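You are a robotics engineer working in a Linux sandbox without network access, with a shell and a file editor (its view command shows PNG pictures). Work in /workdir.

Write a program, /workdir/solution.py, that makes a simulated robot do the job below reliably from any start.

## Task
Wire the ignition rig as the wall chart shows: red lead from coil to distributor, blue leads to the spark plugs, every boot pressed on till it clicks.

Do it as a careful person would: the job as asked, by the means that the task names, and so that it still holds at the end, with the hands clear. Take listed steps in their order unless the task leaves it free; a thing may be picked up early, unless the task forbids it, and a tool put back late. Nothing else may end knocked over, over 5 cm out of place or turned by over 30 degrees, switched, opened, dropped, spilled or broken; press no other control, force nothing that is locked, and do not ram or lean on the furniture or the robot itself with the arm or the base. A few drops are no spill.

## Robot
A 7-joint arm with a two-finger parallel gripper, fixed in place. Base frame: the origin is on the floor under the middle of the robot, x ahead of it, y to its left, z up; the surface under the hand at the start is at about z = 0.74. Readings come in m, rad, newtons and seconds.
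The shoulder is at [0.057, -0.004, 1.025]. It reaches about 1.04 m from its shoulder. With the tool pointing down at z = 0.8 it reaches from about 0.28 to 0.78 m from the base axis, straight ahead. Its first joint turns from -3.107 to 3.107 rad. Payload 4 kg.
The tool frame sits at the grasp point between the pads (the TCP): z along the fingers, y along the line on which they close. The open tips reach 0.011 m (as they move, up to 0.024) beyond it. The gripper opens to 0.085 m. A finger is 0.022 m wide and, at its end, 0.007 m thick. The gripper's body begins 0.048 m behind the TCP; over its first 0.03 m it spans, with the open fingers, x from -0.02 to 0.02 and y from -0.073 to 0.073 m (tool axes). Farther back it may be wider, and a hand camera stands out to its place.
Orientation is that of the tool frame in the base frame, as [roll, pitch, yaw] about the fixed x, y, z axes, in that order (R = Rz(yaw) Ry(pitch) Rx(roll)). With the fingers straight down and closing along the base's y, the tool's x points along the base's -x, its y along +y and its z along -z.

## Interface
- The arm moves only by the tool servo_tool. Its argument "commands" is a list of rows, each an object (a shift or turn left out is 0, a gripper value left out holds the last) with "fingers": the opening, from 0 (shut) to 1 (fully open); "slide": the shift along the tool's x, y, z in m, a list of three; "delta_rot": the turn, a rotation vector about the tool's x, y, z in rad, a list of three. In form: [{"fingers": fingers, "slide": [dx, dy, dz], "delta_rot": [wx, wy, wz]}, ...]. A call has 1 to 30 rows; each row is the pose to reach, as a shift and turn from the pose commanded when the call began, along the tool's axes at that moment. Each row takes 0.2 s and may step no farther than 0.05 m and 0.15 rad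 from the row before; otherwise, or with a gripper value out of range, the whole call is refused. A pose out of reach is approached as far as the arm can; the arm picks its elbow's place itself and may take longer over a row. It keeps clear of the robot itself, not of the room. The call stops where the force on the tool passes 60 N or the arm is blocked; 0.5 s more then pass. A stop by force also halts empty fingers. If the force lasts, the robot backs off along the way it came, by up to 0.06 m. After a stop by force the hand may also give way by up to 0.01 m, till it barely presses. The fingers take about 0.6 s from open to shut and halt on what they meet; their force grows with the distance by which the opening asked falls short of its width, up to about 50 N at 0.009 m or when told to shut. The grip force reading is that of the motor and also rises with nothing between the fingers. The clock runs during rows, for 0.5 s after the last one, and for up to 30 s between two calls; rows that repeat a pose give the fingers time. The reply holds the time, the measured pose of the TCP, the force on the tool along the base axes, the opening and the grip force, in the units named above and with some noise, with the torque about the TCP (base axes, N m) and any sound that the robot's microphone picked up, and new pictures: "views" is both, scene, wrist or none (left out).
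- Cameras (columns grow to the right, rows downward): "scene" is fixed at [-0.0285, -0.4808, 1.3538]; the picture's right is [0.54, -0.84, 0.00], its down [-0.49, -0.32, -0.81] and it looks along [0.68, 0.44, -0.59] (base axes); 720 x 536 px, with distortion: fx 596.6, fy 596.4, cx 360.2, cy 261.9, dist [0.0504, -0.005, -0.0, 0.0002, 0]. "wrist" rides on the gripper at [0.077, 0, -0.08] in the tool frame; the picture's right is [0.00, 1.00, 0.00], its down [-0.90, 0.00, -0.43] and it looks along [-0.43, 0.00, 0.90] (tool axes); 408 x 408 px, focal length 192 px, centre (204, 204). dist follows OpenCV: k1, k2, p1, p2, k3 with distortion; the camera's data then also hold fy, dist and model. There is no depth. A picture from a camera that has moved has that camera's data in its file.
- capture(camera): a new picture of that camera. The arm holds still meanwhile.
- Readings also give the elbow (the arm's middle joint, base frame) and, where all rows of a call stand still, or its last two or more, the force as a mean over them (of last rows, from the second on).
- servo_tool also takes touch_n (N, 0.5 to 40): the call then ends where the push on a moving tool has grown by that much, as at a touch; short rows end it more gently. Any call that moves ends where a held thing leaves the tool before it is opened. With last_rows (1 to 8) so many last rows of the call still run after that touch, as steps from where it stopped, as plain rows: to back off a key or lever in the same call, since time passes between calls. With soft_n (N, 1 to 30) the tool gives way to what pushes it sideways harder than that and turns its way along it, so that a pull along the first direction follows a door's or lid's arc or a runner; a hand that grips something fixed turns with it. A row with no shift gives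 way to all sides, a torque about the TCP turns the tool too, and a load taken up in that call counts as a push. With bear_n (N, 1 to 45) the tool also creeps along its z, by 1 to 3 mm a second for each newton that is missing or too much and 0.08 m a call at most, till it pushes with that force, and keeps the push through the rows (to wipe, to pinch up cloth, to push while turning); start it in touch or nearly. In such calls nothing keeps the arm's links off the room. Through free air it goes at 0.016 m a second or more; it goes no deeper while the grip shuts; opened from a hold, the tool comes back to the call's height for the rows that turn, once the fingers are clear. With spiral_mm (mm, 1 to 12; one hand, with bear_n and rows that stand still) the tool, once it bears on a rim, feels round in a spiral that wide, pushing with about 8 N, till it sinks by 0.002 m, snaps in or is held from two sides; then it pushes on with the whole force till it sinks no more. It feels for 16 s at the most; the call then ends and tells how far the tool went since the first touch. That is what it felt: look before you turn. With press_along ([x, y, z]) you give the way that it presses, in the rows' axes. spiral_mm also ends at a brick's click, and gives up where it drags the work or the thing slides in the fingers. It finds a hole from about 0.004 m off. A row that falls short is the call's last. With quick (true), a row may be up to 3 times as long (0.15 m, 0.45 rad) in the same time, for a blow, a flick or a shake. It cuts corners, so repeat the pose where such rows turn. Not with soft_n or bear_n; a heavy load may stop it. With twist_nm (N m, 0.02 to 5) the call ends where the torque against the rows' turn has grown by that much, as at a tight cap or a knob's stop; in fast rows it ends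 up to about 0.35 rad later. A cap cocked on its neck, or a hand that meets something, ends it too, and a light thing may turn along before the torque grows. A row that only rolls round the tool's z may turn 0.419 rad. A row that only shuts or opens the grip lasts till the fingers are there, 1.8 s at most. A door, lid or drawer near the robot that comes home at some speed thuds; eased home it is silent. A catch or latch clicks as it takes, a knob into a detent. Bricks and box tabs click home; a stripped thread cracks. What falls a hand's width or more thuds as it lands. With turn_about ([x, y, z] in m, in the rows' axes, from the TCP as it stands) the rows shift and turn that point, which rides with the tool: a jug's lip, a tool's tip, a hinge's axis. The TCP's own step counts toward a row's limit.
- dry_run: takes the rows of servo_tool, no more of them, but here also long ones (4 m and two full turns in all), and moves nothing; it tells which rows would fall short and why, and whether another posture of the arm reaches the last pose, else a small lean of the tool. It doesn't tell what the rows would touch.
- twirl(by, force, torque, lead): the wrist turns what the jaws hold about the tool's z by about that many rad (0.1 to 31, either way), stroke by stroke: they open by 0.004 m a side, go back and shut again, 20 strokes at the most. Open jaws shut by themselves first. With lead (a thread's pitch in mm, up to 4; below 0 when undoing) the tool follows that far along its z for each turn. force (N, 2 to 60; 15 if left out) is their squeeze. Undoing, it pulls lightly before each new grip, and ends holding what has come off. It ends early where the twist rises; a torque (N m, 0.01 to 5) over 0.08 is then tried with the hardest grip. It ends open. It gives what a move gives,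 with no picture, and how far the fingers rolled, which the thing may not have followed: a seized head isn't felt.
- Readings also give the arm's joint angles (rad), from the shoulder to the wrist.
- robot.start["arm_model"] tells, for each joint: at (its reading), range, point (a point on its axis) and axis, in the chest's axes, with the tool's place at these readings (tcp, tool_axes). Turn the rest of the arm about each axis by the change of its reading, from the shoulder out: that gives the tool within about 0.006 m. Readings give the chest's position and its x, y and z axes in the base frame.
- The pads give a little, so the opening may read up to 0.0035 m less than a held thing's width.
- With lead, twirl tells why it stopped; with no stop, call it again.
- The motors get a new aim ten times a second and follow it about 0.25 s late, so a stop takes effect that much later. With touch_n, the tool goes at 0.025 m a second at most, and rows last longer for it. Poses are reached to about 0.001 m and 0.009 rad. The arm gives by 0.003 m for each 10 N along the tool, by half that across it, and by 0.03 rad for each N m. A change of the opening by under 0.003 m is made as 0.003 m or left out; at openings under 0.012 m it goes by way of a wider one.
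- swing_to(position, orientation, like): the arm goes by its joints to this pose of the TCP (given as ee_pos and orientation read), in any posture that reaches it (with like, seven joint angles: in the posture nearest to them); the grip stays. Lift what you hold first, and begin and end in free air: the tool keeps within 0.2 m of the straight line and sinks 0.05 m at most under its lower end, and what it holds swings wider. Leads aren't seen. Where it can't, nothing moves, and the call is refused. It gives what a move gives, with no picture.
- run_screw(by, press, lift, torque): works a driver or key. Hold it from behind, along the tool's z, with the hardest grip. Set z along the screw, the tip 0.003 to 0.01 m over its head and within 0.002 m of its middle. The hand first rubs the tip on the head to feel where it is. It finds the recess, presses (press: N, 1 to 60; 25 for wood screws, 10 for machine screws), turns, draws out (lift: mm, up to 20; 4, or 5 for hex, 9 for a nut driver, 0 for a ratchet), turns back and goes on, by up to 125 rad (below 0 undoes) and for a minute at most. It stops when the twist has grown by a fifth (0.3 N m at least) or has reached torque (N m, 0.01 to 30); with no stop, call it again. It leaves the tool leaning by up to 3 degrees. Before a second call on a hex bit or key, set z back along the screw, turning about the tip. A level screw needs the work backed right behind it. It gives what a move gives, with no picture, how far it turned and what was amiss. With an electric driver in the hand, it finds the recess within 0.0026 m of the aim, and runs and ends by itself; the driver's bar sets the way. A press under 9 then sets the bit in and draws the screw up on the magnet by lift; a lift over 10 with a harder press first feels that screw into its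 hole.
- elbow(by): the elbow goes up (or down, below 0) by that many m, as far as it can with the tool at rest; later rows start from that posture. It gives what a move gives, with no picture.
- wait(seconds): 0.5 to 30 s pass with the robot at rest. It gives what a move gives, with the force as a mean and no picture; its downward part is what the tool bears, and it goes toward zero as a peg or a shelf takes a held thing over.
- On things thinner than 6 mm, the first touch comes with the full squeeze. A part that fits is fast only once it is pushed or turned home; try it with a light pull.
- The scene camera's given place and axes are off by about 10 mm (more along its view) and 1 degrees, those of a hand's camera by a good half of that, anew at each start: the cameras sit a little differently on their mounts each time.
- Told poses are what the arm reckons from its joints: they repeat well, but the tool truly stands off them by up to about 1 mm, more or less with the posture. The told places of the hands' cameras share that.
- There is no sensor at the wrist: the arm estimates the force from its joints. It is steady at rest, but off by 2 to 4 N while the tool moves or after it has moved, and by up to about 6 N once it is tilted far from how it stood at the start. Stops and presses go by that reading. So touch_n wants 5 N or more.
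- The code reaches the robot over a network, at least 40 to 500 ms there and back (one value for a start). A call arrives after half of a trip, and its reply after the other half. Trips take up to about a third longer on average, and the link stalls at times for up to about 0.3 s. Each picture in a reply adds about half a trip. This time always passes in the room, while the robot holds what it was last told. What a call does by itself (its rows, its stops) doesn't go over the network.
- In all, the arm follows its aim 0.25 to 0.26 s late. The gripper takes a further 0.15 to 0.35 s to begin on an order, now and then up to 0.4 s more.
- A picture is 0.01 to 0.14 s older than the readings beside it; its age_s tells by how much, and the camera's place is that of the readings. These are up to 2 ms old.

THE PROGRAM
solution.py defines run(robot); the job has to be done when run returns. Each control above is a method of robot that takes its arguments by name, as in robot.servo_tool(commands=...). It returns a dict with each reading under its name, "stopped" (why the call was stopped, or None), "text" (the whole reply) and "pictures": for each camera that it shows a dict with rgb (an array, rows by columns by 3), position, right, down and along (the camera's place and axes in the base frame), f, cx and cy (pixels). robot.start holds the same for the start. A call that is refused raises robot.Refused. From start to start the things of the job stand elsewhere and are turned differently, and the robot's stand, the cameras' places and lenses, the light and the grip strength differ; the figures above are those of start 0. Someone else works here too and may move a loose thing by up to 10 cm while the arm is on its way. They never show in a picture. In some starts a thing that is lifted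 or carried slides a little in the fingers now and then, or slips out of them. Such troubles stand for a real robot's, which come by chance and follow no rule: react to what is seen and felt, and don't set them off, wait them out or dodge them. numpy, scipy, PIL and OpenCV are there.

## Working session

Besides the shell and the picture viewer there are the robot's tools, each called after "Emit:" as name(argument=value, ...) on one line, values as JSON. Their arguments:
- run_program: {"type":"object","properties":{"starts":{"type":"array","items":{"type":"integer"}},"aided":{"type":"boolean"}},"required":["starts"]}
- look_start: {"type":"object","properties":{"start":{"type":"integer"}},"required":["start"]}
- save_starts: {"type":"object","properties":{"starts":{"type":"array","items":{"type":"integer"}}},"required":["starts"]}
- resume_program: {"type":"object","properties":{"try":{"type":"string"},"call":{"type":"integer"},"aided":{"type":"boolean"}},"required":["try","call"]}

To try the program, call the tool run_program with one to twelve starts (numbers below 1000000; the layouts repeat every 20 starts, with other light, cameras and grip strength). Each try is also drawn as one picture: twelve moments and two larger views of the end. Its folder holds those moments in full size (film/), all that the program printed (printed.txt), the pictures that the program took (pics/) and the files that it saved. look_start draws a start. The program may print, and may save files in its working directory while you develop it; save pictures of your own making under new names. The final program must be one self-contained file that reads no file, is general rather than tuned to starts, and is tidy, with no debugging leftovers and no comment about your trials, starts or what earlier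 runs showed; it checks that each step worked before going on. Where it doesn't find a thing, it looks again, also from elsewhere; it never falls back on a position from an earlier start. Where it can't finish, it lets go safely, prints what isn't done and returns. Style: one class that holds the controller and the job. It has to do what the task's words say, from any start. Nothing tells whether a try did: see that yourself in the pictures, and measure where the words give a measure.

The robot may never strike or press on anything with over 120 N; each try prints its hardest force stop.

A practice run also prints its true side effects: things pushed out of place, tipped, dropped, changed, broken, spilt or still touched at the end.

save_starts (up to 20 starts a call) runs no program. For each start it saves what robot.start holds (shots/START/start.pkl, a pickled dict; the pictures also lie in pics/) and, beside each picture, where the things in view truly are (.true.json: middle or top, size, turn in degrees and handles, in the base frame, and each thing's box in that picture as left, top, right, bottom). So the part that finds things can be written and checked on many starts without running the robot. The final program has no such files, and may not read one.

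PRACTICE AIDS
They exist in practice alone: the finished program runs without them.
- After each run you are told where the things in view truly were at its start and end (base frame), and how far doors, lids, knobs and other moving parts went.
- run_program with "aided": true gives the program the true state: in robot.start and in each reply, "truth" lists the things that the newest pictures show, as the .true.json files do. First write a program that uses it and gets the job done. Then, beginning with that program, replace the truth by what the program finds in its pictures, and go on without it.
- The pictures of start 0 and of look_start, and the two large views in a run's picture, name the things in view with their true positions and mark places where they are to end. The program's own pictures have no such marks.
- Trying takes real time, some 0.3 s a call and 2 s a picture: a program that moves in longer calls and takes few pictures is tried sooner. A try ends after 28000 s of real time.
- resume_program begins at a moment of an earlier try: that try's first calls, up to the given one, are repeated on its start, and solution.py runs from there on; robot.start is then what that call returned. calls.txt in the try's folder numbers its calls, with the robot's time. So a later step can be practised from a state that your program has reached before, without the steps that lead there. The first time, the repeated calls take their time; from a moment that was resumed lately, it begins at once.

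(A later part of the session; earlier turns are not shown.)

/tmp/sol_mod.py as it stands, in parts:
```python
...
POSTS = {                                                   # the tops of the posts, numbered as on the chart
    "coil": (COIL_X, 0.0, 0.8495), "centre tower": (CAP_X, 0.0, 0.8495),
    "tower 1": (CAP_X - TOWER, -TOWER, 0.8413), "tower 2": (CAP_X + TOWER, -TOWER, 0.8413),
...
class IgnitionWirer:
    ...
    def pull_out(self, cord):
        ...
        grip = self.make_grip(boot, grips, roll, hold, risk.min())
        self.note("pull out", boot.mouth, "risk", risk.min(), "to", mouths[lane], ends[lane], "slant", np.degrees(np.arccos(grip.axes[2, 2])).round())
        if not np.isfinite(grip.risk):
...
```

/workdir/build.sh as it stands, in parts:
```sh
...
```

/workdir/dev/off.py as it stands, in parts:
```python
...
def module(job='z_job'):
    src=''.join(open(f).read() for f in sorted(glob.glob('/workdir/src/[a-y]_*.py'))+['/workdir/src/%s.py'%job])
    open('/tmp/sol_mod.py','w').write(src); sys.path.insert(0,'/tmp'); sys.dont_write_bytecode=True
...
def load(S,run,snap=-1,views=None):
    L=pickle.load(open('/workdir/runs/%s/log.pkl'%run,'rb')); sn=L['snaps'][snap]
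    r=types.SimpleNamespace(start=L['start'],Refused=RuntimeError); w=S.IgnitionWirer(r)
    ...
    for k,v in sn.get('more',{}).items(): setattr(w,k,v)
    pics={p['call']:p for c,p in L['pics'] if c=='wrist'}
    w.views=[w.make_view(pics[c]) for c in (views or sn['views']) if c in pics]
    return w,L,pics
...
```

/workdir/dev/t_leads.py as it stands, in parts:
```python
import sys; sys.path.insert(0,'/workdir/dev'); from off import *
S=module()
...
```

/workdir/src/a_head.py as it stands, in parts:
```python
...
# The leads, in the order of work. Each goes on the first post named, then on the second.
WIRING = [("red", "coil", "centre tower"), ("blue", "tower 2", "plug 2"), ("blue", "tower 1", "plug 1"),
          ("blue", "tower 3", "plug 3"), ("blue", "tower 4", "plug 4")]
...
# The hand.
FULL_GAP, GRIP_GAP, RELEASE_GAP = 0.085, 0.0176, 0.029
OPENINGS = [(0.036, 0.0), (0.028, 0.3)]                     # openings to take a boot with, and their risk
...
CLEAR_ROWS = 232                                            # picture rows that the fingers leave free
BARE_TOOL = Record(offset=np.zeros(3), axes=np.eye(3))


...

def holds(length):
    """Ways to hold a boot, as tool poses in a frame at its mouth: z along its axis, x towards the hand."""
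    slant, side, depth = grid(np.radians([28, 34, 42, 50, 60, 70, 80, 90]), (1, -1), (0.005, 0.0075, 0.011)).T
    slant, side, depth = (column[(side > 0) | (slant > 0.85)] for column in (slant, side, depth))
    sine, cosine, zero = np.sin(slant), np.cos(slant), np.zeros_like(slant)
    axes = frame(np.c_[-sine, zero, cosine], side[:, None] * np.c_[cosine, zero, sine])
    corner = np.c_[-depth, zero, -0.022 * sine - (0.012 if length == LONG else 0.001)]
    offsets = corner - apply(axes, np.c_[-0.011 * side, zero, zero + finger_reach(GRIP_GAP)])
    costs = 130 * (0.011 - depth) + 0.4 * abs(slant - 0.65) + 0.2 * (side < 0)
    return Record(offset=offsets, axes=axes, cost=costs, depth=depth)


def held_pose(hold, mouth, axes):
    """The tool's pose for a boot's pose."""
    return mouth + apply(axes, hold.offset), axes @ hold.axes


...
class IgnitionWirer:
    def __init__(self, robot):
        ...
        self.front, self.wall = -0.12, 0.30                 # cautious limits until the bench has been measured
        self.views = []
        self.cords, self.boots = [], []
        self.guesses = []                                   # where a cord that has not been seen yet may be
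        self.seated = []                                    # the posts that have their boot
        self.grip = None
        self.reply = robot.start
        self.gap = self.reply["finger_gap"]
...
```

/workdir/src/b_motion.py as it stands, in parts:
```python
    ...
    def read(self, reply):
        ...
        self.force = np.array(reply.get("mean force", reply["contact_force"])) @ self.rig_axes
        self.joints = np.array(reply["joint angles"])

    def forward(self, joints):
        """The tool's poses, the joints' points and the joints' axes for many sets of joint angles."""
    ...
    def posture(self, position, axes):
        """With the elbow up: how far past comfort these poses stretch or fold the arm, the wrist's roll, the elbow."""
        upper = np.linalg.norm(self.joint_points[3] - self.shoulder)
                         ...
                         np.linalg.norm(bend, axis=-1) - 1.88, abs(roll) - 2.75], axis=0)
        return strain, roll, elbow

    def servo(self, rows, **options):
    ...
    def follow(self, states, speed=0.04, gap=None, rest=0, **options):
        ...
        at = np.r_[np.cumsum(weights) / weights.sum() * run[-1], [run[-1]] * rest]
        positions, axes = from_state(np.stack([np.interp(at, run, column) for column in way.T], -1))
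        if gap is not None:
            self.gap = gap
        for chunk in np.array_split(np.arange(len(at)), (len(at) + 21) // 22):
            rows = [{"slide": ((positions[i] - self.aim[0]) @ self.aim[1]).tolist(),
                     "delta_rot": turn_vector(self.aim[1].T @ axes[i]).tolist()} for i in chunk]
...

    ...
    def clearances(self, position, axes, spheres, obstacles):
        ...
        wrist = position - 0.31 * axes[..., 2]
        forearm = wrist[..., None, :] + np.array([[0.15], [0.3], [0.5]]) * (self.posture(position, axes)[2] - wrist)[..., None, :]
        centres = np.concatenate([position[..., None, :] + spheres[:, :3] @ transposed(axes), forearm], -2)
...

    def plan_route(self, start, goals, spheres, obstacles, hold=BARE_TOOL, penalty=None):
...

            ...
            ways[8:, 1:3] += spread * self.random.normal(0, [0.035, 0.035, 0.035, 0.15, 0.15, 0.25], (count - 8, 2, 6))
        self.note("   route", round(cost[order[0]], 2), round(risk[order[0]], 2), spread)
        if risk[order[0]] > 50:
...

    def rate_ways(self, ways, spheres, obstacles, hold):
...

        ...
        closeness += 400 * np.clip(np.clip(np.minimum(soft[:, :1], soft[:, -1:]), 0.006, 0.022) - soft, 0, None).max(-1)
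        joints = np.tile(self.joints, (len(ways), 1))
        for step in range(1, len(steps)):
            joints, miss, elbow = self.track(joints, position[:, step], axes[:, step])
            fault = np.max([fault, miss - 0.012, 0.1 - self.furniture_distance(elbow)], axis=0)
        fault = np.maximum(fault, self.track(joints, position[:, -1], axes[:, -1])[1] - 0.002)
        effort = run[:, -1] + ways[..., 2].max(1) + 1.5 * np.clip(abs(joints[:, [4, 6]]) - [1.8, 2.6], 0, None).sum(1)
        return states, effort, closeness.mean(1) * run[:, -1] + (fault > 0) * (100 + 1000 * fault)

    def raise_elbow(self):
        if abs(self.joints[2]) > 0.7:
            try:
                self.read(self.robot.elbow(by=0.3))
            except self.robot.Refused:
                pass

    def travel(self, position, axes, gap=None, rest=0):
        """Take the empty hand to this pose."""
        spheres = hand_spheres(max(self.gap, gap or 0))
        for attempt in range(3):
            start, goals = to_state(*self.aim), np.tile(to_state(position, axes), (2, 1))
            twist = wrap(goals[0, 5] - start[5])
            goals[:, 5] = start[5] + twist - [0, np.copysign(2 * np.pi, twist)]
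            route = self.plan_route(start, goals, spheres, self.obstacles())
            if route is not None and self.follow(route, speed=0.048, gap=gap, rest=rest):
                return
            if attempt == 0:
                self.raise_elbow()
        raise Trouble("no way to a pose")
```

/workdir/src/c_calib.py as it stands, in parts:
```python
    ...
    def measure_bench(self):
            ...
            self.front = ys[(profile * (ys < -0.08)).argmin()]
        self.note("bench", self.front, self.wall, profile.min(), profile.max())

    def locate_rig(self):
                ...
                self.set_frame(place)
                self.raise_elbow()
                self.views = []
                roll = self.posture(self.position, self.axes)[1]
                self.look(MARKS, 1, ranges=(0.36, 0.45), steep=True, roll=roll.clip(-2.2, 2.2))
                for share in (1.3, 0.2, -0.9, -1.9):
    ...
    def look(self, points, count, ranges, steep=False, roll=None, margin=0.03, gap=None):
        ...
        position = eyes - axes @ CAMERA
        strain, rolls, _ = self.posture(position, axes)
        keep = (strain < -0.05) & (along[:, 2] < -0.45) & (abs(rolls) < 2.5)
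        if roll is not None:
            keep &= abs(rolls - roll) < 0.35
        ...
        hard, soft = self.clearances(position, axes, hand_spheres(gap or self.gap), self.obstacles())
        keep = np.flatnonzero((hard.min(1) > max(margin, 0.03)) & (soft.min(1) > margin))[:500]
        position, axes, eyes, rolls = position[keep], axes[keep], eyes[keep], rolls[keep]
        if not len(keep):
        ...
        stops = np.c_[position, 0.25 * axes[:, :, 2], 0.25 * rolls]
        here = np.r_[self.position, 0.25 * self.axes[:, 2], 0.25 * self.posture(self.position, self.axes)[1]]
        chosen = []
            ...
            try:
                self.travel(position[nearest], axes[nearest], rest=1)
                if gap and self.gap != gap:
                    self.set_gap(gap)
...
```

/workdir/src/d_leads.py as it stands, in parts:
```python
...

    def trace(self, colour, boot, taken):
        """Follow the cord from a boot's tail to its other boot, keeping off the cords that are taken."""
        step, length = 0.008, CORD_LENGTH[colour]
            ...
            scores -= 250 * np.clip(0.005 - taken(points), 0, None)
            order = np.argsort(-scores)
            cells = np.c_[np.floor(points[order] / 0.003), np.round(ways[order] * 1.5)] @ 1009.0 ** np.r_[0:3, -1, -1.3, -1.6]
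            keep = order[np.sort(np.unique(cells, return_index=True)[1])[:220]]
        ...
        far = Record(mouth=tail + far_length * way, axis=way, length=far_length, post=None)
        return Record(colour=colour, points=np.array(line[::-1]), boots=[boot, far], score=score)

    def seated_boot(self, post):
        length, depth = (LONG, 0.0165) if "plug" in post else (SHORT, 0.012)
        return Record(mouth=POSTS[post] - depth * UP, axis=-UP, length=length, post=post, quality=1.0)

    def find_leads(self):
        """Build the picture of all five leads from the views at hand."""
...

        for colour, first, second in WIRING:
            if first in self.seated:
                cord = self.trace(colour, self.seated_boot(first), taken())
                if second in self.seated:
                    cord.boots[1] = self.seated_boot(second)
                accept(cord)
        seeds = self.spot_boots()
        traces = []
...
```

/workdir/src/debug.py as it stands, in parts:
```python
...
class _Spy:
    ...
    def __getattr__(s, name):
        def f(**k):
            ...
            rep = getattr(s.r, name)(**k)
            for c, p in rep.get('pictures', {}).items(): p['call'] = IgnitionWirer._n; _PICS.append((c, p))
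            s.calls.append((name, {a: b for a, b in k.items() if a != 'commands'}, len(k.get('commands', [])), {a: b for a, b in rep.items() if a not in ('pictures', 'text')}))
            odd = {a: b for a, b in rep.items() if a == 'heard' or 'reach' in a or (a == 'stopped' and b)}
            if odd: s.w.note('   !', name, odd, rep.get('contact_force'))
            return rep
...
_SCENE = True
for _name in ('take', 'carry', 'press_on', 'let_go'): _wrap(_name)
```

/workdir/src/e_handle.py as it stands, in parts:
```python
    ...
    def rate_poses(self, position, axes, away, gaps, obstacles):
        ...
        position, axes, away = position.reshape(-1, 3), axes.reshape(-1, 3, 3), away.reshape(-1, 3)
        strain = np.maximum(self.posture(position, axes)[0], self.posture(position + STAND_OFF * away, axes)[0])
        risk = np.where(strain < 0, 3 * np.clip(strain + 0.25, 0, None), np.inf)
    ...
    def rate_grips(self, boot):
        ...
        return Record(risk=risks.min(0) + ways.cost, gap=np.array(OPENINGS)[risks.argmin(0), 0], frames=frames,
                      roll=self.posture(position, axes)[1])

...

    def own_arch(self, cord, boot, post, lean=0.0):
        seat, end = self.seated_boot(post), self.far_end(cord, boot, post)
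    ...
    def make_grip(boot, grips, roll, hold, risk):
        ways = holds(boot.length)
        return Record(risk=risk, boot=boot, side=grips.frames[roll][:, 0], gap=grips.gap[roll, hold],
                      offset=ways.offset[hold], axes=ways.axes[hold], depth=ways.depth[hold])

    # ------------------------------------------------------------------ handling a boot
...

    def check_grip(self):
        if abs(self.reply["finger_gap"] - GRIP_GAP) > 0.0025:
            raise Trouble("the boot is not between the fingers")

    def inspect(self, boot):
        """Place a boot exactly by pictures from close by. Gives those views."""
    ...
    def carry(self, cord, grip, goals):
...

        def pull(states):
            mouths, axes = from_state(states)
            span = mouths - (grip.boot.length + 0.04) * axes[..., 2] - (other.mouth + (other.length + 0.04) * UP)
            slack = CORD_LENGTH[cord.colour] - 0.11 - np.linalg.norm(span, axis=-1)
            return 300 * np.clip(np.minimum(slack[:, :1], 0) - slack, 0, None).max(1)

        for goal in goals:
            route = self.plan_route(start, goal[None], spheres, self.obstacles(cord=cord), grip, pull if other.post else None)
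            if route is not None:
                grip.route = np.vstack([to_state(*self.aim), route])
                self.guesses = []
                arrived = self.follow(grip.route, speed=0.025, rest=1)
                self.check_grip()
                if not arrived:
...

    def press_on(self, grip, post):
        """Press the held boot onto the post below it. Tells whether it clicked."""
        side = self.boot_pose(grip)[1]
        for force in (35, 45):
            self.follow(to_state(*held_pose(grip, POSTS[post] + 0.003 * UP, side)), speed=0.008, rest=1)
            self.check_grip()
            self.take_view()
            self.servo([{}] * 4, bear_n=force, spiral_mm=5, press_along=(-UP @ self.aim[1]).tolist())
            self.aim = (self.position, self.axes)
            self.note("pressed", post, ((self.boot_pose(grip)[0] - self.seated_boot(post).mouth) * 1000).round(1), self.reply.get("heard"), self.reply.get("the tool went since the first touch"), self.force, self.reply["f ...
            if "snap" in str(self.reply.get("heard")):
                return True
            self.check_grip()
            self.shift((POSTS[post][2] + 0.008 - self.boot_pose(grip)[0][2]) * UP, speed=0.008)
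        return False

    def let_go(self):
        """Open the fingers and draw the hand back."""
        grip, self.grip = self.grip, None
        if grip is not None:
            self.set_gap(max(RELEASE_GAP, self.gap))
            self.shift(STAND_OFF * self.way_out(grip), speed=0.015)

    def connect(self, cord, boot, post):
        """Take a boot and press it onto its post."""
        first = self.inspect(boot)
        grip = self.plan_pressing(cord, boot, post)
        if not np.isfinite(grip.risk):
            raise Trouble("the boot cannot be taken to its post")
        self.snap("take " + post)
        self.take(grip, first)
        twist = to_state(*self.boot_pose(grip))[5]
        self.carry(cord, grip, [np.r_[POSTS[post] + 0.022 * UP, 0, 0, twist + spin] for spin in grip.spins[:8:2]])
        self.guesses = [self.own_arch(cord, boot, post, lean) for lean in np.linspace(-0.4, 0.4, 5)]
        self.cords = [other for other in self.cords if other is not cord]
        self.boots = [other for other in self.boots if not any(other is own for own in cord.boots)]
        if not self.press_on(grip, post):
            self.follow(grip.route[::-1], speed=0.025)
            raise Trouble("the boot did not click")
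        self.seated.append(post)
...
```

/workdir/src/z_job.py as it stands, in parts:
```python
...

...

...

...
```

View /tmp/m.png

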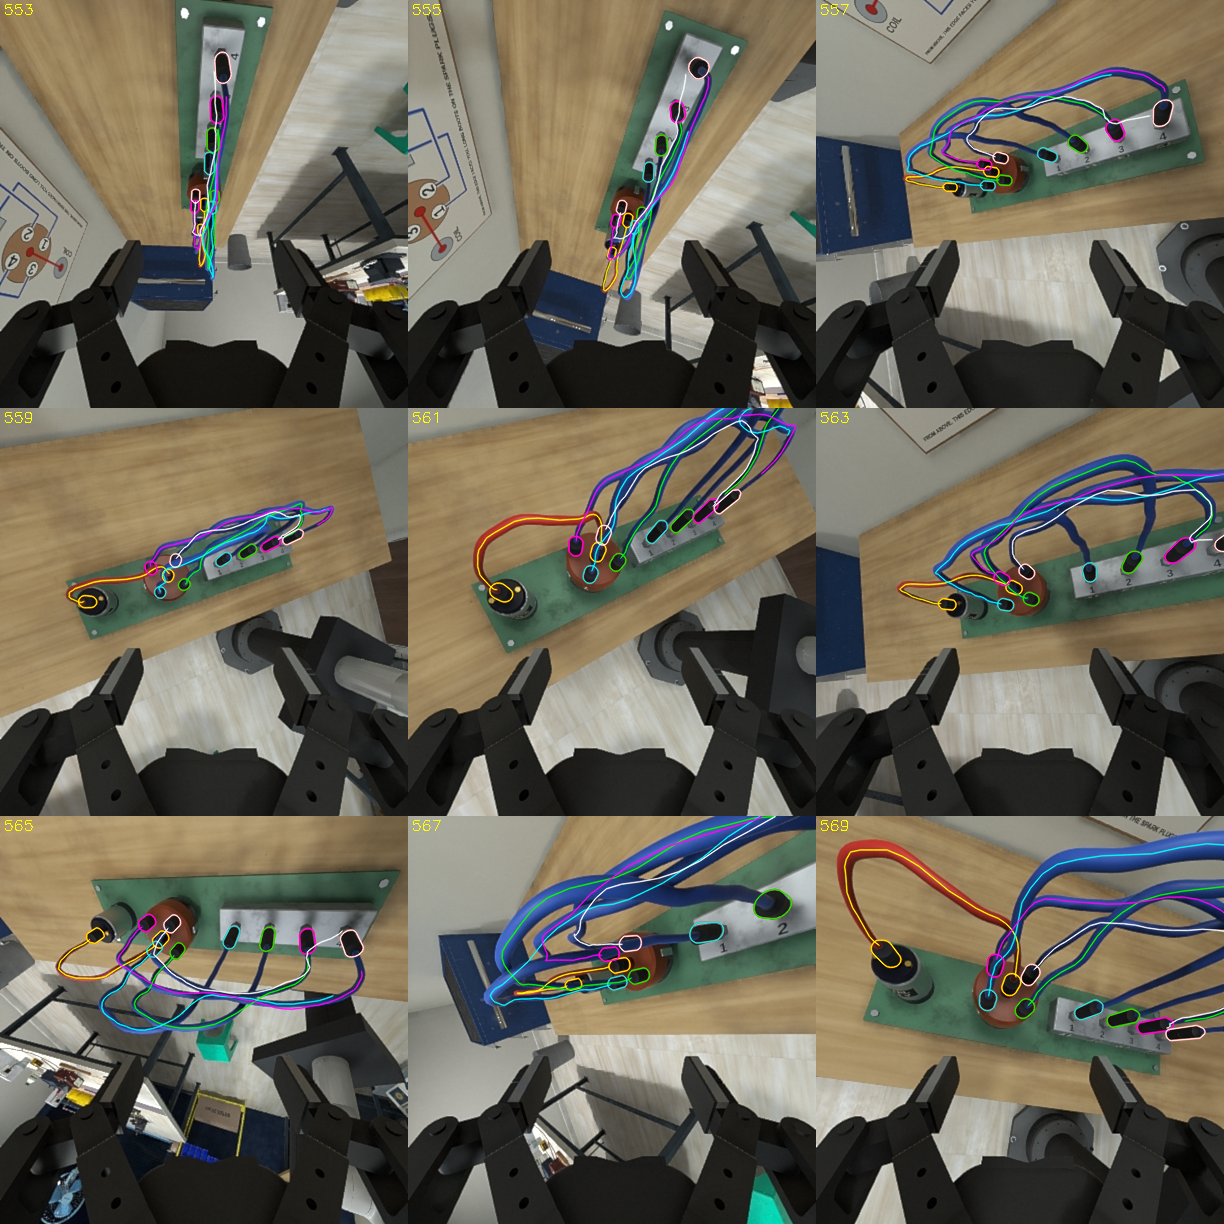

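```bash
cd /workdir; cat > dev/ed.py <<'E'
def sub(name, old, new, count=1):
    p='/workdir/src/%s.py'%name; s=open(p).read()
    assert s.count(old)>=1, (name, old[:60])
    assert count!=1 or s.count(old)==1, ('ambiguous', name, old[:60])
    open(p,'w').write(s.replace(old,new))
def method(name, meth, new):
    """replace a whole method (or top-level function) by new text"""
    import re
    p='/workdir/src/%s.py'%name; s=open(p).read()
    m=re.search(r'(    @staticmethod\n)?^( *)def %s\('%meth, s, re.M); assert m,(name,meth)
    ind=m.group(2); start=m.start(); i=s.index('\n',m.end())
    e=re.compile(r'\n\n+(?= {0,%d}\S)'%len(ind)).search(s,i)
    end=e.start() if e else len(s.rstrip('\n'))
    open(p,'w').write(s[:start]+new.strip('\n')+s[end:])
E
python3 - <<'E'
import sys; sys.path.insert(0,'/workdir/dev')
from ed import *
# ---- head
sub('a_head','''("blue", "tower 2", "plug 2"), ("blue", "tower 1", "plug 1"),''','''("blue", "tower 1", "plug 1"), ("blue", "tower 2", "plug 2"),''')
sub('a_head','''FULL_GAP, GRIP_GAP, RELEASE_GAP = 0.085, 0.0176, 0.029''','''FULL_GAP, GRIP_GAP, PINCH_GAP, RELEASE_GAP = 0.085, 0.0178, 0.0058, 0.029''')
sub('a_head','''BARE_TOOL = Record(offset=np.zeros(3), axes=np.eye(3))''','''BARE_TOOL = Record(offset=np.zeros(3), axes=np.eye(3))
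REST = np.array([0.43, 0.07, 1.12])                         # well clear of the rig and its leads''')
method('a_head','holds','''
def holds(length):
    """Ways to hold a boot, as tool poses in a frame at its mouth: z along its axis, x towards the hand.

    A length of 0 stands for a point of a cord.
    """
    depths = (0.005, 0.0075, 0.011) if length else (0.002, 0.011)
    slant, side, depth = grid(np.radians([28, 34, 42, 50, 60, 70, 80, 90]), (1, -1), depths).T
    slant, side, depth = (column[(slant > 0.85) | (side > 0) & (length > 0)] for column in (slant, side, depth))
    sine, cosine, zero = np.sin(slant), np.cos(slant), np.zeros_like(slant)
    axes = frame(np.c_[-sine, zero, cosine], side[:, None] * np.c_[cosine, zero, sine])
    corner = np.c_[-depth, zero, -0.022 * sine - (0.012 if length == LONG else 0.001)]
    offsets = corner - apply(axes, np.c_[-0.011 * side, zero, zero + finger_reach(GRIP_GAP)])
    costs = 130 * (0.011 - depth) + (0.4 * abs(slant - 0.65) if length else 2 * cosine) + 0.2 * (side < 0)
    return Record(offset=offsets, axes=axes, cost=costs, depth=depth)
''')
sub('a_head','''        self.grip = None
''','''        self.grip, self.clicked = None, False
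''')
# ---- motion
sub('b_motion','''        self.joints = np.array(reply["joint angles"])
''','''        self.joints = np.array(reply["joint angles"])
        self.clicked |= "snap" in str(reply.get("heard"))
''')
sub('b_motion','''        """With the elbow up: how far past comfort these poses stretch or fold the arm, the wrist's roll, the elbow."""''',
'''        """The arm at these poses with its elbow up: its strain (over 0 is too much), roll, elbow and forward lean."""''')
sub('b_motion','''        return strain, roll, elbow
''','''        lean = dot(unit(elbow - self.shoulder), unit(line[..., 2] * [1, 1, 0]))
        return Record(strain=strain, roll=roll, elbow=elbow, lean=lean)
''')
sub('b_motion','''        positions, axes = from_state(np.stack([np.interp(at, run, column) for column in way.T], -1))
        if gap is not None:
            self.gap = gap
        for chunk in np.array_split(np.arange(len(at)), (len(at) + 21) // 22):
''','''        return self.run_rows(*from_state(np.stack([np.interp(at, run, column) for column in way.T], -1)), gap, **options)

    def run_rows(self, positions, axes, gap=None, **options):
        """Take the tool through these poses, one to a row. Tells whether it got to the last."""
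        if gap is not None:
            self.gap = gap
        for chunk in np.array_split(np.arange(len(positions)), (len(positions) + 21) // 22):
''')
sub('b_motion','(self.posture(position, axes)[2] - wrist)','(self.posture(position, axes).elbow - wrist)')
sub('b_motion','''        joints = np.tile(self.joints, (len(ways), 1))
        for step in range(1, len(steps)):
            joints, miss, elbow = self.track(joints, position[:, step], axes[:, step])
            fault = np.max([fault, miss - 0.012, 0.1 - self.furniture_distance(elbow)], axis=0)
        fault = np.maximum(fault, self.track(joints, position[:, -1], axes[:, -1])[1] - 0.002)
        effort = run[:, -1] + ways[..., 2].max(1) + 1.5 * np.clip(abs(joints[:, [4, 6]]) - [1.8, 2.6], 0, None).sum(1)
''','''        joints, upright = np.tile(self.joints, (len(ways), 1)), 0.0
        for step in range(1, len(steps)):
            joints, miss, elbow = self.track(joints, position[:, step], axes[:, step])
            fault = np.max([fault, miss - 0.012, 0.1 - self.furniture_distance(elbow)], axis=0)
            upright = np.maximum(upright, 0.35 - abs(joints[:, 1]))
        wound = abs(joints[:, 4] + joints[:, 6] - self.posture(position[:, -1], axes[:, -1]).roll) > np.pi
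        fault = np.max([fault, self.track(joints, position[:, -1], axes[:, -1])[1] - 0.002, 0.01 * wound], axis=0)
        awkward = np.clip(abs(joints[:, [2, 4, 6]]) - [0.8, 1.7, 2.6], 0, None) @ [0.6, 1.5, 1.5] + 1.5 * upright
        effort = run[:, -1] + ways[..., 2].max(1) + awkward
        self.predicted = joints
''')
sub('b_motion','''round(risk[order[0]], 2), spread)''','''round(risk[order[0]], 2), spread, self.joints.round(1), self.predicted[order[0]].round(1), "top", states[order[0], :, 2].max().round(2))''')
method('b_motion','raise_elbow','''
    def raise_elbow(self):
        """Bring the elbow back over the line from the shoulder to the wrist."""
        if abs(self.joints[2]) > 0.55 and self.joints[1] > 0 and self.posture(self.position, self.axes).lean > 0.2:
            try:
                self.read(self.robot.elbow(by=0.3))
            except self.robot.Refused:
                pass

    def go_to_rest(self):
        """Take the hand away from the rig and swing the arm into its plain posture."""
        axes = frame(-UP, REST - self.shoulder)
        try:
            self.travel(REST, axes)
        except Trouble:
            self.shift(max(REST[2] - self.position[2], 0.0) * UP, speed=0.03)
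        like = [float(azimuth(self.rig_axes @ (REST - self.shoulder))), 0.4, 0.0, 1.1, 0.0, 1.6, 0.0]
        if abs(self.joints - like)[[2, 4, 6]].max() > 1.0:
            try:
                self.read(self.robot.swing_to(position=(self.origin + self.rig_axes @ REST).tolist(), like=like,
                                              orientation=Rotation.from_matrix(self.rig_axes @ axes).as_euler("xyz").tolist()))
            except self.robot.Refused as refusal:
                self.note("SWING REFUSED", refusal)
            self.note("swung", self.joints.round(1))
            self.aim = (self.position, self.axes)

    def unwind(self):
        if abs(self.joints[2]) > 1.25 or abs(self.joints[4]) > 2.0 or abs(self.joints[4] + self.joints[6]) > 3.4:
            self.note("UNWIND", self.joints.round(1))
            self.go_to_rest()
''')
method('b_motion','travel','''
    def travel(self, position, axes, gap=None, rest=0):
        """Take the empty hand to this pose."""
        spheres = hand_spheres(max(self.gap, gap or 0))
        for _ in range(2):
            start, goals = to_state(*self.aim), np.tile(to_state(position, axes), (2, 1))
            twist = wrap(goals[0, 5] - start[5])
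            goals[:, 5] = start[5] + twist - [0, np.copysign(2 * np.pi, twist)]
            route = self.plan_route(start, goals, spheres, self.obstacles())
            arrived = route is not None and self.follow(route, speed=0.048, gap=gap, rest=rest)
            self.raise_elbow()
            if arrived:
                return
        raise Trouble("no way to a pose")
''')
# ---- calib
sub('c_calib','''                roll = self.posture(self.position, self.axes)[1]
''','''                roll = self.posture(self.position, self.axes).roll
''')
sub('c_calib','''        strain, rolls, _ = self.posture(position, axes)
        keep = (strain < -0.05) & (along[:, 2] < -0.45) & (abs(rolls) < 2.5)
''','''        posture = self.posture(position, axes)
        rolls = posture.roll
        keep = (posture.strain < -0.05) & (posture.lean > 0.3) & (along[:, 2] < -0.45) & (abs(rolls) < 2.4)
''')
sub('c_calib','''0.25 * self.posture(self.position, self.axes)[1]]''','''0.25 * self.posture(self.position, self.axes).roll]''')
sub('c_calib','''            try:
                self.travel(position[nearest]''','''            try:
                self.unwind()
                self.travel(position[nearest]''')
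sub('c_calib','''        keep = np.flatnonzero((hard.min(1) > max(margin, 0.03)) & (soft.min(1) > margin))[:500]
''','''        keep = np.flatnonzero((hard.min(1) > max(margin, 0.03)) & (soft.min(1) > margin))[:500]
''')
# ---- leads
sub('d_leads','''    def trace(self, colour, boot, taken):
        """Follow the cord from a boot's tail to its other boot, keeping off the cords that are taken."""''','''    def trace(self, colour, boot, taken, goal=None):
        """Follow the cord from a boot's tail to its other boot, which may be known, keeping off what is taken."""''')
sub('d_leads','''            order = np.argsort(-scores)
''','''            if goal:
                to_go = goal.mouth + (goal.length + min(0.04, max(length - count * step, 0))) * UP - points
                scores -= 40 * np.clip(np.linalg.norm(to_go, axis=1) - max(length - 0.02 - count * step, 0.012), 0, None)
            order = np.argsort(-scores)
''')
sub('d_leads','''        return Record(colour=colour, points=np.array(line[::-1]), boots=[boot, far], score=score)''','''        return Record(colour=colour, points=np.array(line[::-1]), boots=[boot, goal or far], score=score)''')
sub('d_leads','else (SHORT, 0.012)','else (SHORT, 0.0113)')
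sub('d_leads','''        for colour, first, second in WIRING:
            if first in self.seated:
                cord = self.trace(colour, self.seated_boot(first), taken())
                if second in self.seated:
                    cord.boots[1] = self.seated_boot(second)
                accept(cord)
''','''        anchors = [(colour, [self.seated_boot(post) for post in posts if post in self.seated]) for colour, *posts in WIRING]
        for colour, ends in sorted(anchors, key=lambda anchor: -len(anchor[1])):
            if ends:
                accept(self.trace(colour, ends[0], taken(), *ends[1:]))
''')
sub('d_leads','''    def find_leads(self):''','''    def still_seated(self, colour, post):
        """Whether the views show a boot right down on this post, with its cord rising from it."""
        seat = self.seated_boot(post)
        fitted = self.fit_boot(seat, gates=(0.005, 0.003, 0.002))
        cord = self.evidence(seat.mouth + np.outer(seat.length + np.array([0.004, 0.008, 0.012]), UP), colour, CORD_RADIUS)
        if cord.mean() < -0.2 or (fitted.quality > 0.25 and fitted.mouth[2] - seat.mouth[2] > 0.0025): self.note("seat", post, cord.mean(), fitted.quality, fitted.mouth - seat.mouth)
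        return cord.mean() > -0.8 and not (fitted.quality > 0.35 and fitted.mouth[2] - seat.mouth[2] > 0.0035)

    def find_leads(self):''')
E
python3 - <<'E'
import sys; sys.path.insert(0,'/workdir/dev')
from ed import *
sub('e_handle','''np.maximum(self.posture(position, axes)[0], self.posture(position + STAND_OFF * away, axes)[0])''','''np.maximum(self.posture(position, axes).strain, self.posture(position + STAND_OFF * away, axes).strain)''')
sub('e_handle','self.posture(position, axes)[1]','self.posture(position, axes).roll',2)
method('e_handle','own_arch','''
    def own_arch(self, cord, boot, post, swing=0.0):
        """The shape that a lead's cord will have with this boot on the post, swung about the post by this angle."""
        seat = self.seated_boot(post)
        start = seat.mouth + seat.length * UP
        end = start + turn(swing * UP) @ (self.far_end(cord, boot, post) - start)
        return arch(start, UP, end, UP, CORD_LENGTH[cord.colour])
''')
sub('e_handle','''        return Record(risk=risk, boot=boot, side=grips.frames[roll][:, 0], gap=grips.gap[roll, hold],
''','''        return Record(risk=risk, boot=boot, side=grips.frames[roll][:, 0], gap=grips.gap[roll, hold],
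                      width=GRIP_GAP if boot.length else PINCH_GAP,
''')
method('e_handle','way_out','''
    def forget(self, cord, guesses):
        """Put guesses in the place of a lead that is being moved."""
        self.cords = [other for other in self.cords if other is not cord]
        self.boots = [other for other in self.boots if not any(other is own for own in cord.boots)]
        self.guesses = guesses
''')
method('e_handle','check_grip','''
    def check_grip(self):
        if abs(self.reply["finger_gap"] - self.grip.width) > 0.0028:
            raise Trouble("the lead is not between the fingers")
''')
method('e_handle','take','''
    def take(self, grip, last_look):
        """Close the fingers on a boot or a cord. From just before it, a new view is put to the last look."""
        boot = grip.boot

        def pose(back):
            position, axes = held_pose(grip, boot.mouth, frame(boot.axis, grip.side))
            return position + back * unit(frame(boot.axis, grip.side)[:, 0] - axes[:, 2]), axes

        self.unwind()
        try:
            self.travel(*pose(STAND_OFF), gap=grip.gap, rest=2)
        except Trouble:
            self.go_to_rest()
            self.travel(*pose(STAND_OFF), gap=grip.gap, rest=2)
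        self.take_view()
        last_look()
        grip.back = (pose(STAND_OFF)[0] - pose(0.0)[0]) @ pose(0.0)[1]
        self.grip = grip
        if not self.follow([to_state(*pose(back)) for back in (0.6 * STAND_OFF, 0.008)], speed=0.012):
            raise Trouble("the hand was stopped before the lead")
        self.follow(to_state(*pose(0.0)), speed=0.004, touch_n=8)
        short = (self.position - pose(0.0)[0]) @ frame(boot.axis, grip.side)[:, 0]
        self.note("at boot", ((self.position - pose(0.0)[0]) * 1000).round(1), self.force.round(1), self.joints.round(1))
        if short > max(grip.depth - 0.0025, 0.002):
            raise Trouble("something is under the fingers")
        grip.offset = (self.aim[0] - boot.mouth) @ frame(boot.axis, grip.side)
        grip.route = to_state(*self.aim)[None]
        self.set_gap(0.0)
        self.note("closed", self.reply["finger_gap"], self.reply["gripper_force"], self.force.round(1))
        self.check_grip()
''')
sub('e_handle','''        def pull(states):
            mouths, axes = from_state(states)
            span = mouths - (grip.boot.length + 0.04) * axes[..., 2] - (other.mouth + (other.length + 0.04) * UP)
            slack = CORD_LENGTH[cord.colour] - 0.11 - np.linalg.norm(span, axis=-1)
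            return 300 * np.clip(np.minimum(slack[:, :1], 0) - slack, 0, None).max(1)

        for goal in goals:
            route = self.plan_route(start, goal[None], spheres, self.obstacles(cord=cord), grip, pull if other.post else None)
            if route is not None:
                grip.route = np.vstack([to_state(*self.aim), route])
                self.guesses = []
                arrived = self.follow(grip.route, speed=0.025, rest=1)
''','''        def strain(states):
            """The risk of tugging at the other boot if that is seated, or else of lifting it off the bench."""
            mouths, axes = from_state(states)
            if not other.post:
                return 12 * np.clip(mouths[..., 2].max(1) - 0.91, 0, None)
            span = mouths - (grip.boot.length + 0.04) * axes[..., 2] - (other.mouth + (other.length + 0.04) * UP)
            slack = CORD_LENGTH[cord.colour] - 0.11 - np.linalg.norm(span, axis=-1)
            return 300 * np.clip(np.minimum(slack[:, :1], 0) - slack, 0, None).max(1)

        for goal in goals:
            route = self.plan_route(start, goal[None], spheres, self.obstacles(cord=cord), grip, strain)
            if route is not None:
                grip.route = np.vstack([to_state(*self.aim), route])
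                arrived = self.follow(grip.route, speed=0.025, rest=1)
                self.raise_elbow()
''')
method('e_handle','press_on','''
    def press_on(self, grip, post):
        """Feel for the post below the held boot, and push the boot on, twisting it a little, until it clicks."""
        seat, axes = self.seated_boot(post).mouth, self.boot_pose(grip)[1]
        twists = turn(np.radians([4, 4, -4, -4, 0, 0, 0])[:, None] * UP) @ axes
        for width in (5, 10):
            self.follow(to_state(*held_pose(grip, POSTS[post] + 0.003 * UP, axes)), speed=0.008, rest=1)
            self.check_grip()
            self.take_view()
            self.clicked = False
            self.servo([{}] * 4, bear_n=15, spiral_mm=width, press_along=(-UP @ self.aim[1]).tolist())
            self.aim = (self.position, self.axes)
            mouth = self.boot_pose(grip)[0]
            self.note("felt", post, ((mouth - seat) * 1000).round(1), self.reply.get("the tool went since the first touch"), np.degrees(turn_vector(self.boot_pose(grip)[1] @ axes.T)).round(1), self.reply["stopped"][17:50])
            for push in np.arange(0.006, 0.04, 0.003) if "sank" in str(self.reply["stopped"]) else ():
                if self.clicked or not self.run_rows(*held_pose(grip, mouth - push * UP, twists)):
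                    break
                if self.force[2] > 44 or (self.position - axes @ grip.offset)[2] < seat[2] - 0.007:
                    break
            self.note("pressed", post, self.clicked, ((self.position - axes @ grip.offset - seat) * 1000).round(1), self.force.round(1), self.reply["finger_gap"])
            self.follow(to_state(self.position, self.aim[1]), speed=0.01)
            if self.clicked:
                return True
            self.check_grip()
            self.shift((POSTS[post][2] + 0.008 - self.boot_pose(grip)[0][2]) * UP, speed=0.008)
        return False
''')
sub('e_handle','''            self.shift(STAND_OFF * self.way_out(grip), speed=0.015)''','''            self.shift(self.aim[1] @ grip.back, speed=0.015)''')
sub('e_handle','''        self.snap("take " + post)
        self.take(grip, first)
''','''        self.snap("take " + post)
        self.take(grip, lambda: self.refit(boot, first, 0.005))
''')
sub('e_handle','''        self.guesses = [self.own_arch(cord, boot, post, lean) for lean in np.linspace(-0.4, 0.4, 5)]
        self.cords = [other for other in self.cords if other is not cord]
        self.boots = [other for other in self.boots if not any(other is own for own in cord.boots)]
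        if not self.press_on(grip, post):
            self.follow(grip.route[::-1], speed=0.025)
''','''        swing = 0.15 if any(end.post for end in cord.boots) else 0.6 if cord.colour == "blue" else 2.4
        self.forget(cord, [self.own_arch(cord, boot, post, angle) for angle in np.linspace(-swing, swing, 9)])
        if not self.press_on(grip, post):
            self.follow(grip.route[:0:-1], speed=0.025)
            self.follow(grip.route[0], speed=0.004, touch_n=8)
            self.guesses = [cord.points]
''')
sub('e_handle','''        self.snap("pull")
        self.take(grip, first)
''','''        self.snap("pull")
        self.take(grip, lambda: self.refit(boot, first, 0.005))
''')
sub('e_handle','''        self.cords = [other for other in self.cords if other is not cord]
        self.guesses = [np.array([mouths[lane], ends[lane]])]
        self.let_go()
''','''        self.forget(cord, [np.array([mouths[lane], ends[lane]])])
        self.let_go()

    def lift_clear(self, cord, boot):
        """Take a lead by its cord, near a boot that cannot be taken, and set that boot down in the open."""
        line = resample(cord.points if cord.boots[0] is boot else cord.points[::-1], 0.004)
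        other = cord.boots[cord.boots[0] is boot]
        choices = []
        for index in range(4, 45, 7):
            for way in (1, -1):
                axis = way * unit(line[index - 2] - line[index + 2])
                spot = Record(mouth=line[index] + 0.011 * axis, axis=axis, length=0.0)
                grips = self.rate_grips(spot)
                roll, hold = np.unravel_index(grips.risk.argmin(), grips.risk.shape)
                choices.append((self.make_grip(spot, grips, roll, hold, grips.risk.min() + 0.03 * index), index))
        grip, index = min(choices, key=lambda choice: choice[0].risk)
        if not np.isfinite(grip.risk):
            raise Trouble("a lead cannot be taken anywhere")

        position, axes = held_pose(grip, grip.boot.mouth, frame(grip.boot.axis, grip.side))
        load = np.vstack([self.boot_core(boot), line[:index + 1]])
        places = grid(np.arange(-0.3, 0.5, 0.02), np.arange(0.11, self.wall - 0.09, 0.02), [0.0])
        moves = places - load[0] * [1, 1, 0] + (BENCH_TOP + 0.012 - load[:, 2].min()) * UP
        obstacles = self.obstacles(cord=cord)
        risks = self.rate_poses(position + moves, np.tile(axes, (len(moves), 1, 1)), np.tile(-axes[:, 2], (len(moves), 1)),
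                                (RELEASE_GAP,), obstacles)
        room = np.minimum(obstacles[1](load[0] + moves), obstacles[2](load[0] + moves))
        risks += 40 * np.clip(0.04 - room, 0, None) + 100 * (places[:, 1] - 0.15) ** 2
        span = np.linalg.norm((places - other.mouth)[:, :2], axis=1) / CORD_LENGTH[cord.colour]
        if other.post:
            risks += 30 * (span - 0.58) ** 2 + np.where(span > 0.7, np.inf, 0) - 2 * places[:, 0]
        else:
            risks += 10 * (span - 1.25) ** 2 + 10 * np.clip(0.06 - np.linalg.norm(moves, axis=1), 0, None)
        move = moves[risks.argmin()]
        self.note("lift clear", boot.mouth, "index", index, "risk", grip.risk, "depth", grip.depth, "to", places[risks.argmin()], risks.min())
        if not np.isfinite(risks.min()):
            raise Trouble("there is no room to set a boot down")

        def last_look():
            if self.evidence(line[index - 3:index + 4], cord.colour, 0.007, self.views[-1:]).mean() < -0.4:
                raise Trouble("the cord is not where it was")

        self.snap("lift")
        self.take(grip, last_look)
        spheres = np.vstack([hand_spheres(PINCH_GAP), np.c_[(load - position) @ axes, np.full(len(load), BOOT_RADIUS)]])
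        start, lift = to_state(*self.aim), np.r_[0, 0, 0.05, 0, 0, 0]
        route = self.plan_route(start + lift, (start + lift + np.r_[move, 0, 0, 0])[None], spheres, obstacles)
        if route is None:
            raise Trouble("no way to carry the lead")
        self.follow(route, speed=0.02)
        self.shift(-lift[:3], speed=0.006, touch_n=8)
        tail = other.mouth - other.length * other.axis
        self.forget(cord, [line[:index + 1] + move, arch(line[index] + move, unit(line[index + 1] - line[index]), tail,
                                                         -other.axis, CORD_LENGTH[cord.colour] - 0.004 * index)])
        self.let_go()
''')
sub('e_handle','''        if not np.isfinite(grip.risk):
            raise Trouble("the boot cannot be taken to its post")
''','''        if grip.risk > self.daring:
            return self.lift_clear(cord, boot)
''')
sub('e_handle','''        if not np.isfinite(grip.risk):
            raise Trouble("the lead cannot be drawn out")
''','''        if grip.risk > self.daring:
            return self.lift_clear(cord, boot)
''')
sub('a_head','''        self.grip, self.clicked = None, False
''','''        self.grip, self.clicked = None, False
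        self.daring = 6.0                                   # the greatest risk at which a boot is taken
''')
method('z_job','survey','''
    def survey(self):
        """Look the bench over until all five leads are seen well, and check the boots that have been pressed on."""
        bench = grid(np.arange(-0.45, 0.5, 0.1), np.arange(-0.06, 0.33, 0.09), [0.75])
        for attempt in range(4):
            if attempt % 2 == 0:
                points = [resample(cord.points, 0.07) for cord in self.cords] + [POSTS[post][None] for post in self.seated]
                points += [resample(line, 0.03 * len(self.guesses)) for line in self.guesses]
                points += [bench] * (len(self.cords) + bool(self.guesses) < len(WIRING))
                self.views = []
                self.look(np.vstack(points), 6, ranges=(0.26, 0.45), margin=0.05, gap=FULL_GAP)
            else:
                self.look(np.vstack(weak), 2, ranges=(0.18, 0.35), margin=0.04)
            if not self.bench_measured:
                self.measure_bench()
            self.seated = [post for colour, *posts in WIRING for post in posts
                           if post in self.seated and self.still_seated(colour, post)]
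            self.find_leads()
            unfinished = [cord for cord in self.cords if not cord.boots[1].post]
            weak = [cord.points[::6] for cord in unfinished if cord.score < (0.4 if cord.boots[0].post else 0.55)]
            weak += [boot.mouth[None] for cord in unfinished for boot in cord.boots if boot.quality < 0.25]
            weak += [bench] * (len(self.cords) < len(WIRING))
            self.snap("survey")
            if not weak:
                return
''')
sub('a_head','''        self.views = []
''','''        self.bench_measured = False
        self.views = []
''')
sub('c_calib','''        self.note("bench", self.front''','''        self.bench_measured = profile.max() > 0.08 and profile.min() < -0.08
        self.note("bench", self.front''')
method('z_job','work','''
    def next_step(self):
        """Do the next thing that the wiring lacks. Tells whether there was one."""
        for colour, *posts in WIRING:
            empty = [post for post in posts if post not in self.seated]
            if len(empty) == 2:
                self.start_lead(colour, empty[0])
            elif empty:
                cord = next(cord for cord in self.cords if cord.boots[0].post in posts)
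                self.connect(cord, cord.boots[1], empty[0])
            if empty:
                return True
        return False

    def work(self):
        self.locate_rig()
        troubles = 0
        for _ in range(26):
            try:
                self.survey()
                if not self.next_step():
                    break
            except Trouble as trouble:
                self.note("TROUBLE", trouble)
                self.snap("trouble")
                troubles += 1
                self.let_go()
                if troubles > 5:
                    break
        self.go_to_rest()
        print("seated", len(self.seated), "troubles", troubles)
''')
# ---- debug: keep pictures out of memory
sub('debug',"p['call'] = IgnitionWirer._n; _PICS.append((c, p))","p['call'] = IgnitionWirer._n; _PICS.append((c, {a: b for a, b in p.items() if a != 'rgb'}))")
sub('debug',"or (a == 'stopped' and b)}","or (a == 'stopped' and b and 'sank' not in b)}")
sub('debug',"if odd: s.w","if odd and name != 'elbow' and list(odd) != ['heard']: s.w")
E
python3 - <<'E'
import pickle,glob,json,numpy as np,cv2
L=pickle.load(open('/workdir/runs/009_start3/log.pkl','rb'))
fs=sorted(glob.glob('/workdir/runs/009_start3/pics/*.png'))
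print(len(fs),len(L['pics']),[f[-13:] for f in fs[:8]]); print(json.load(open(fs[2][:-3]+'json')))
p=L['pics'][0][1]; print({k:v for k,v in p.items() if k!='rgb'}, (cv2.imread(fs[2])[...,::-1]==p['rgb']).all())
E
```

```text
150 148 ['000_scene.png', '000_wrist.png', '003_wrist.png', '005_wrist.png', '008_wrist.png', '010_wrist.png', '013_wrist.png', '016_wrist.png']
{'position': [0.4655, -0.1224, 1.1814], 'right': [-0.618, 0.7676, 0.1698], 'down': [0.7783, 0.5668, 0.2705], 'along': [0.1114, 0.2993, -0.9477], 'f': 191.9, 'cx': 204.0, 'cy': 204.0, 'age_s': 0.013}
{'position': array([ 0.4655, -0.1224,  1.1814]), 'right': array([-0.618 ,  0.7676,  0.1698]), 'down': array([0.7783, 0.5668, 0.2705]), 'along': array([ 0.1114,  0.2993, -0.9477]), 'f': 191.9, 'cx': 204.0, 'cy': 204.0, 'age_s': 0.013, 'call': 2} True
```

```bash
cd /workdir; python3 - <<'E'
p='dev/off.py'; s=open(p).read()
s=s.replace("""    pics={p['call']:p for c,p in L['pics'] if c=='wrist'}
""","""    fs=sorted(glob.glob('/workdir/runs/%s/pics/*.png'%run),key=lambda f:(int(f.split('/')[-1].split('_')[0]),f))[-len(L['pics']):]
    pics={p['call']:p for c,p in L['pics'] if c=='wrist'}
    for f,(c,p) in zip(fs,L['pics']):
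        p['file']=f
        if c=='wrist' and p['call'] in (views or sn['views']): p['rgb']=cv2.imread(f)[...,::-1].copy()
""")
s+='''
def snap_at(run,call):
    L=pickle.load(open('/workdir/runs/%s/log.pkl'%run,'rb'))
    return min(range(len(L['snaps'])),key=lambda i:abs(L['snaps'][i]['call']-call))
'''
open(p,'w').write(s)
E
cat > dev/views.py <<'E'
# views.py RUN CALL [first count scale]: overlays of the snapshot nearest to a call
import sys; sys.path.insert(0,'/workdir/dev')
from off import *
S=module(); run=sys.argv[1]; k=snap_at(run,int(sys.argv[2]))
a,n,sc=(list(map(int,sys.argv[3:]))+[0,9,1][len(sys.argv)-3:])
w,L,pics=load(S,run,k); print(L['snaps'][k]['tag'],L['snaps'][k]['call'],len(w.views))
mont([overlay(S,w,v,sc) for v in w.views[a:][:n]],3 if sc==1 else 2)
E
cat > dev/scenes.py <<'E'
# scenes.py RUN CALL0 CALL1 [scale] [cam]: pictures taken between two calls
import sys; sys.path.insert(0,'/workdir/dev')
from off import *
run=sys.argv[1]; a,b=int(sys.argv[2]),int(sys.argv[3]); sc=float(sys.argv[4]) if len(sys.argv)>4 else 0.6; cam=sys.argv[5] if len(sys.argv)>5 else 'scene'
L=pickle.load(open('/workdir/runs/%s/log.pkl'%run,'rb'))
fs=sorted(glob.glob('/workdir/runs/%s/pics/*.png'%run),key=lambda f:(int(f.split('/')[-1].split('_')[0]),f))[-len(L['pics']):]
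ims=[]
for f,(c,p) in zip(fs,L['pics']):
    if c==cam and a<=p['call']<=b:
        im=cv2.resize(cv2.imread(f)[...,::-1],None,fx=sc,fy=sc,interpolation=cv2.INTER_AREA).copy(); cv2.putText(im,str(p['call']),(3,14),0,0.5,(255,255,0),1); ims.append(im)
mont(ims,max(1,min(len(ims),1300//ims[0].shape[1])))
E
cat > dev/sum.py <<'E'
# sum.py RUN...: one compact line of events per try
import sys,re,glob
for d in [x for a in sys.argv[1:] for x in sorted(glob.glob('/workdir/runs/%s*'%a),key=lambda s:int(s.split('start')[-1]))]:
    out=[]; last=''; ns=0
    for l in open(d+'/log.txt'):
        m=re.match(r'\[(\d+) t=(\d+) cpu=(\d+)\] +(.*)',l)
        if not m: 
            if re.match(r'\w*Error',l): out.append('CRASH '+l.strip())
            continue
        n,t,c,x=m.groups(); last=(n,t,c)
        if x.startswith('leads'): ns+=1
        elif x.startswith('plan'): risk=x.split('risk ')[1].split()[0]
        elif x.startswith('pressed'):
            g=re.match(r'pressed (.*) (True|False) \[(.*?)\] \[(.*?)\]',x)
            out.append('%s:%s%s(r%s f%.0f)'%(n,g[1].replace('tower ','T').replace('plug ','P').replace('centre tower','C'),'' if g[2]=='True' else ' NOCLICK',risk,float(g[4].split()[2])))
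        elif x.startswith('pull out'): out.append(n+':pull')
        elif x.startswith('lift clear'): out.append(n+':LIFT')
        elif x.startswith(('TROUBLE','SWING','seat ','SPECIAL')): out.append(n+':'+x[:70])
        elif x.startswith('UNWIND'): out.append(n+':unw')
        elif x.startswith('!'):
            if 'limit' in x or 'blocked' in x or 'left' in x or 'reach' in x or 'heard' in x: out.append(n+':'+re.sub(r"servo_tool |stopped|[{}']|the ",'',x)[:75])
    print(d.split('/')[-1],last,'surveys',ns,'|',' '.join(out))
E
./build.sh; python3 - <<'E'
import sys; sys.path.insert(0,'/workdir/dev')
from off import *
S=module()
w,L,pics=load(S,'009_start9',-1); w.find_leads(); print([(c.points[-1]-c.boots[1].mouth-c.boots[1].length*S.UP).round(3) for c in w.cords]); print([w.still_seated(c,p) for c,*ps in S.WIRING for p in ps])
w,L,pics=load(S,'009_start3',snap_at('009_start3',309)); c=[c for c in w.cords if c.boots[0].post=='tower 1'][0]
w.take=lambda *a:1/0; t=time.time()
try: w.lift_clear(c,c.boots[1])
except ZeroDivisionError: print(time.time()-t)
E
```

```text
1399 solution.py
   note: leads [('red', 0.46, ['coil', 'centre tower']), ('blue', 0.32, ['tower 1', 'plug 1']), ('blue', 0.6, ['tower 2', 'plug 2']), ('blue', 0.6, ['tower 3', 'plug 3']), ('blue', 0.58, ['tower 4', 'plug 4'])] 10
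[array([0.001, 0.   , 0.003]), array([ 0.   , -0.003,  0.018]), array([ 0.003,  0.001, -0.003]), array([ 0.003,  0.001, -0.007]), array([0.001, 0.001, 0.002])]
[True, True, True, True, True, True, True, True, True, True]
   note: lift clear [0.011  0.0251 0.754 ] index 18 risk 0.6254745997990718 depth 0.011 to [-0.3   0.11  0.  ] infTraceback (most recent call last):
  File "<stdin>", line 7, in <module>
  File "/tmp/sol_mod.py", line 1245, in lift_clear
    raise Trouble("there is no room to set a boot down")
sol_mod.Trouble: there is no room to set a boot down
```

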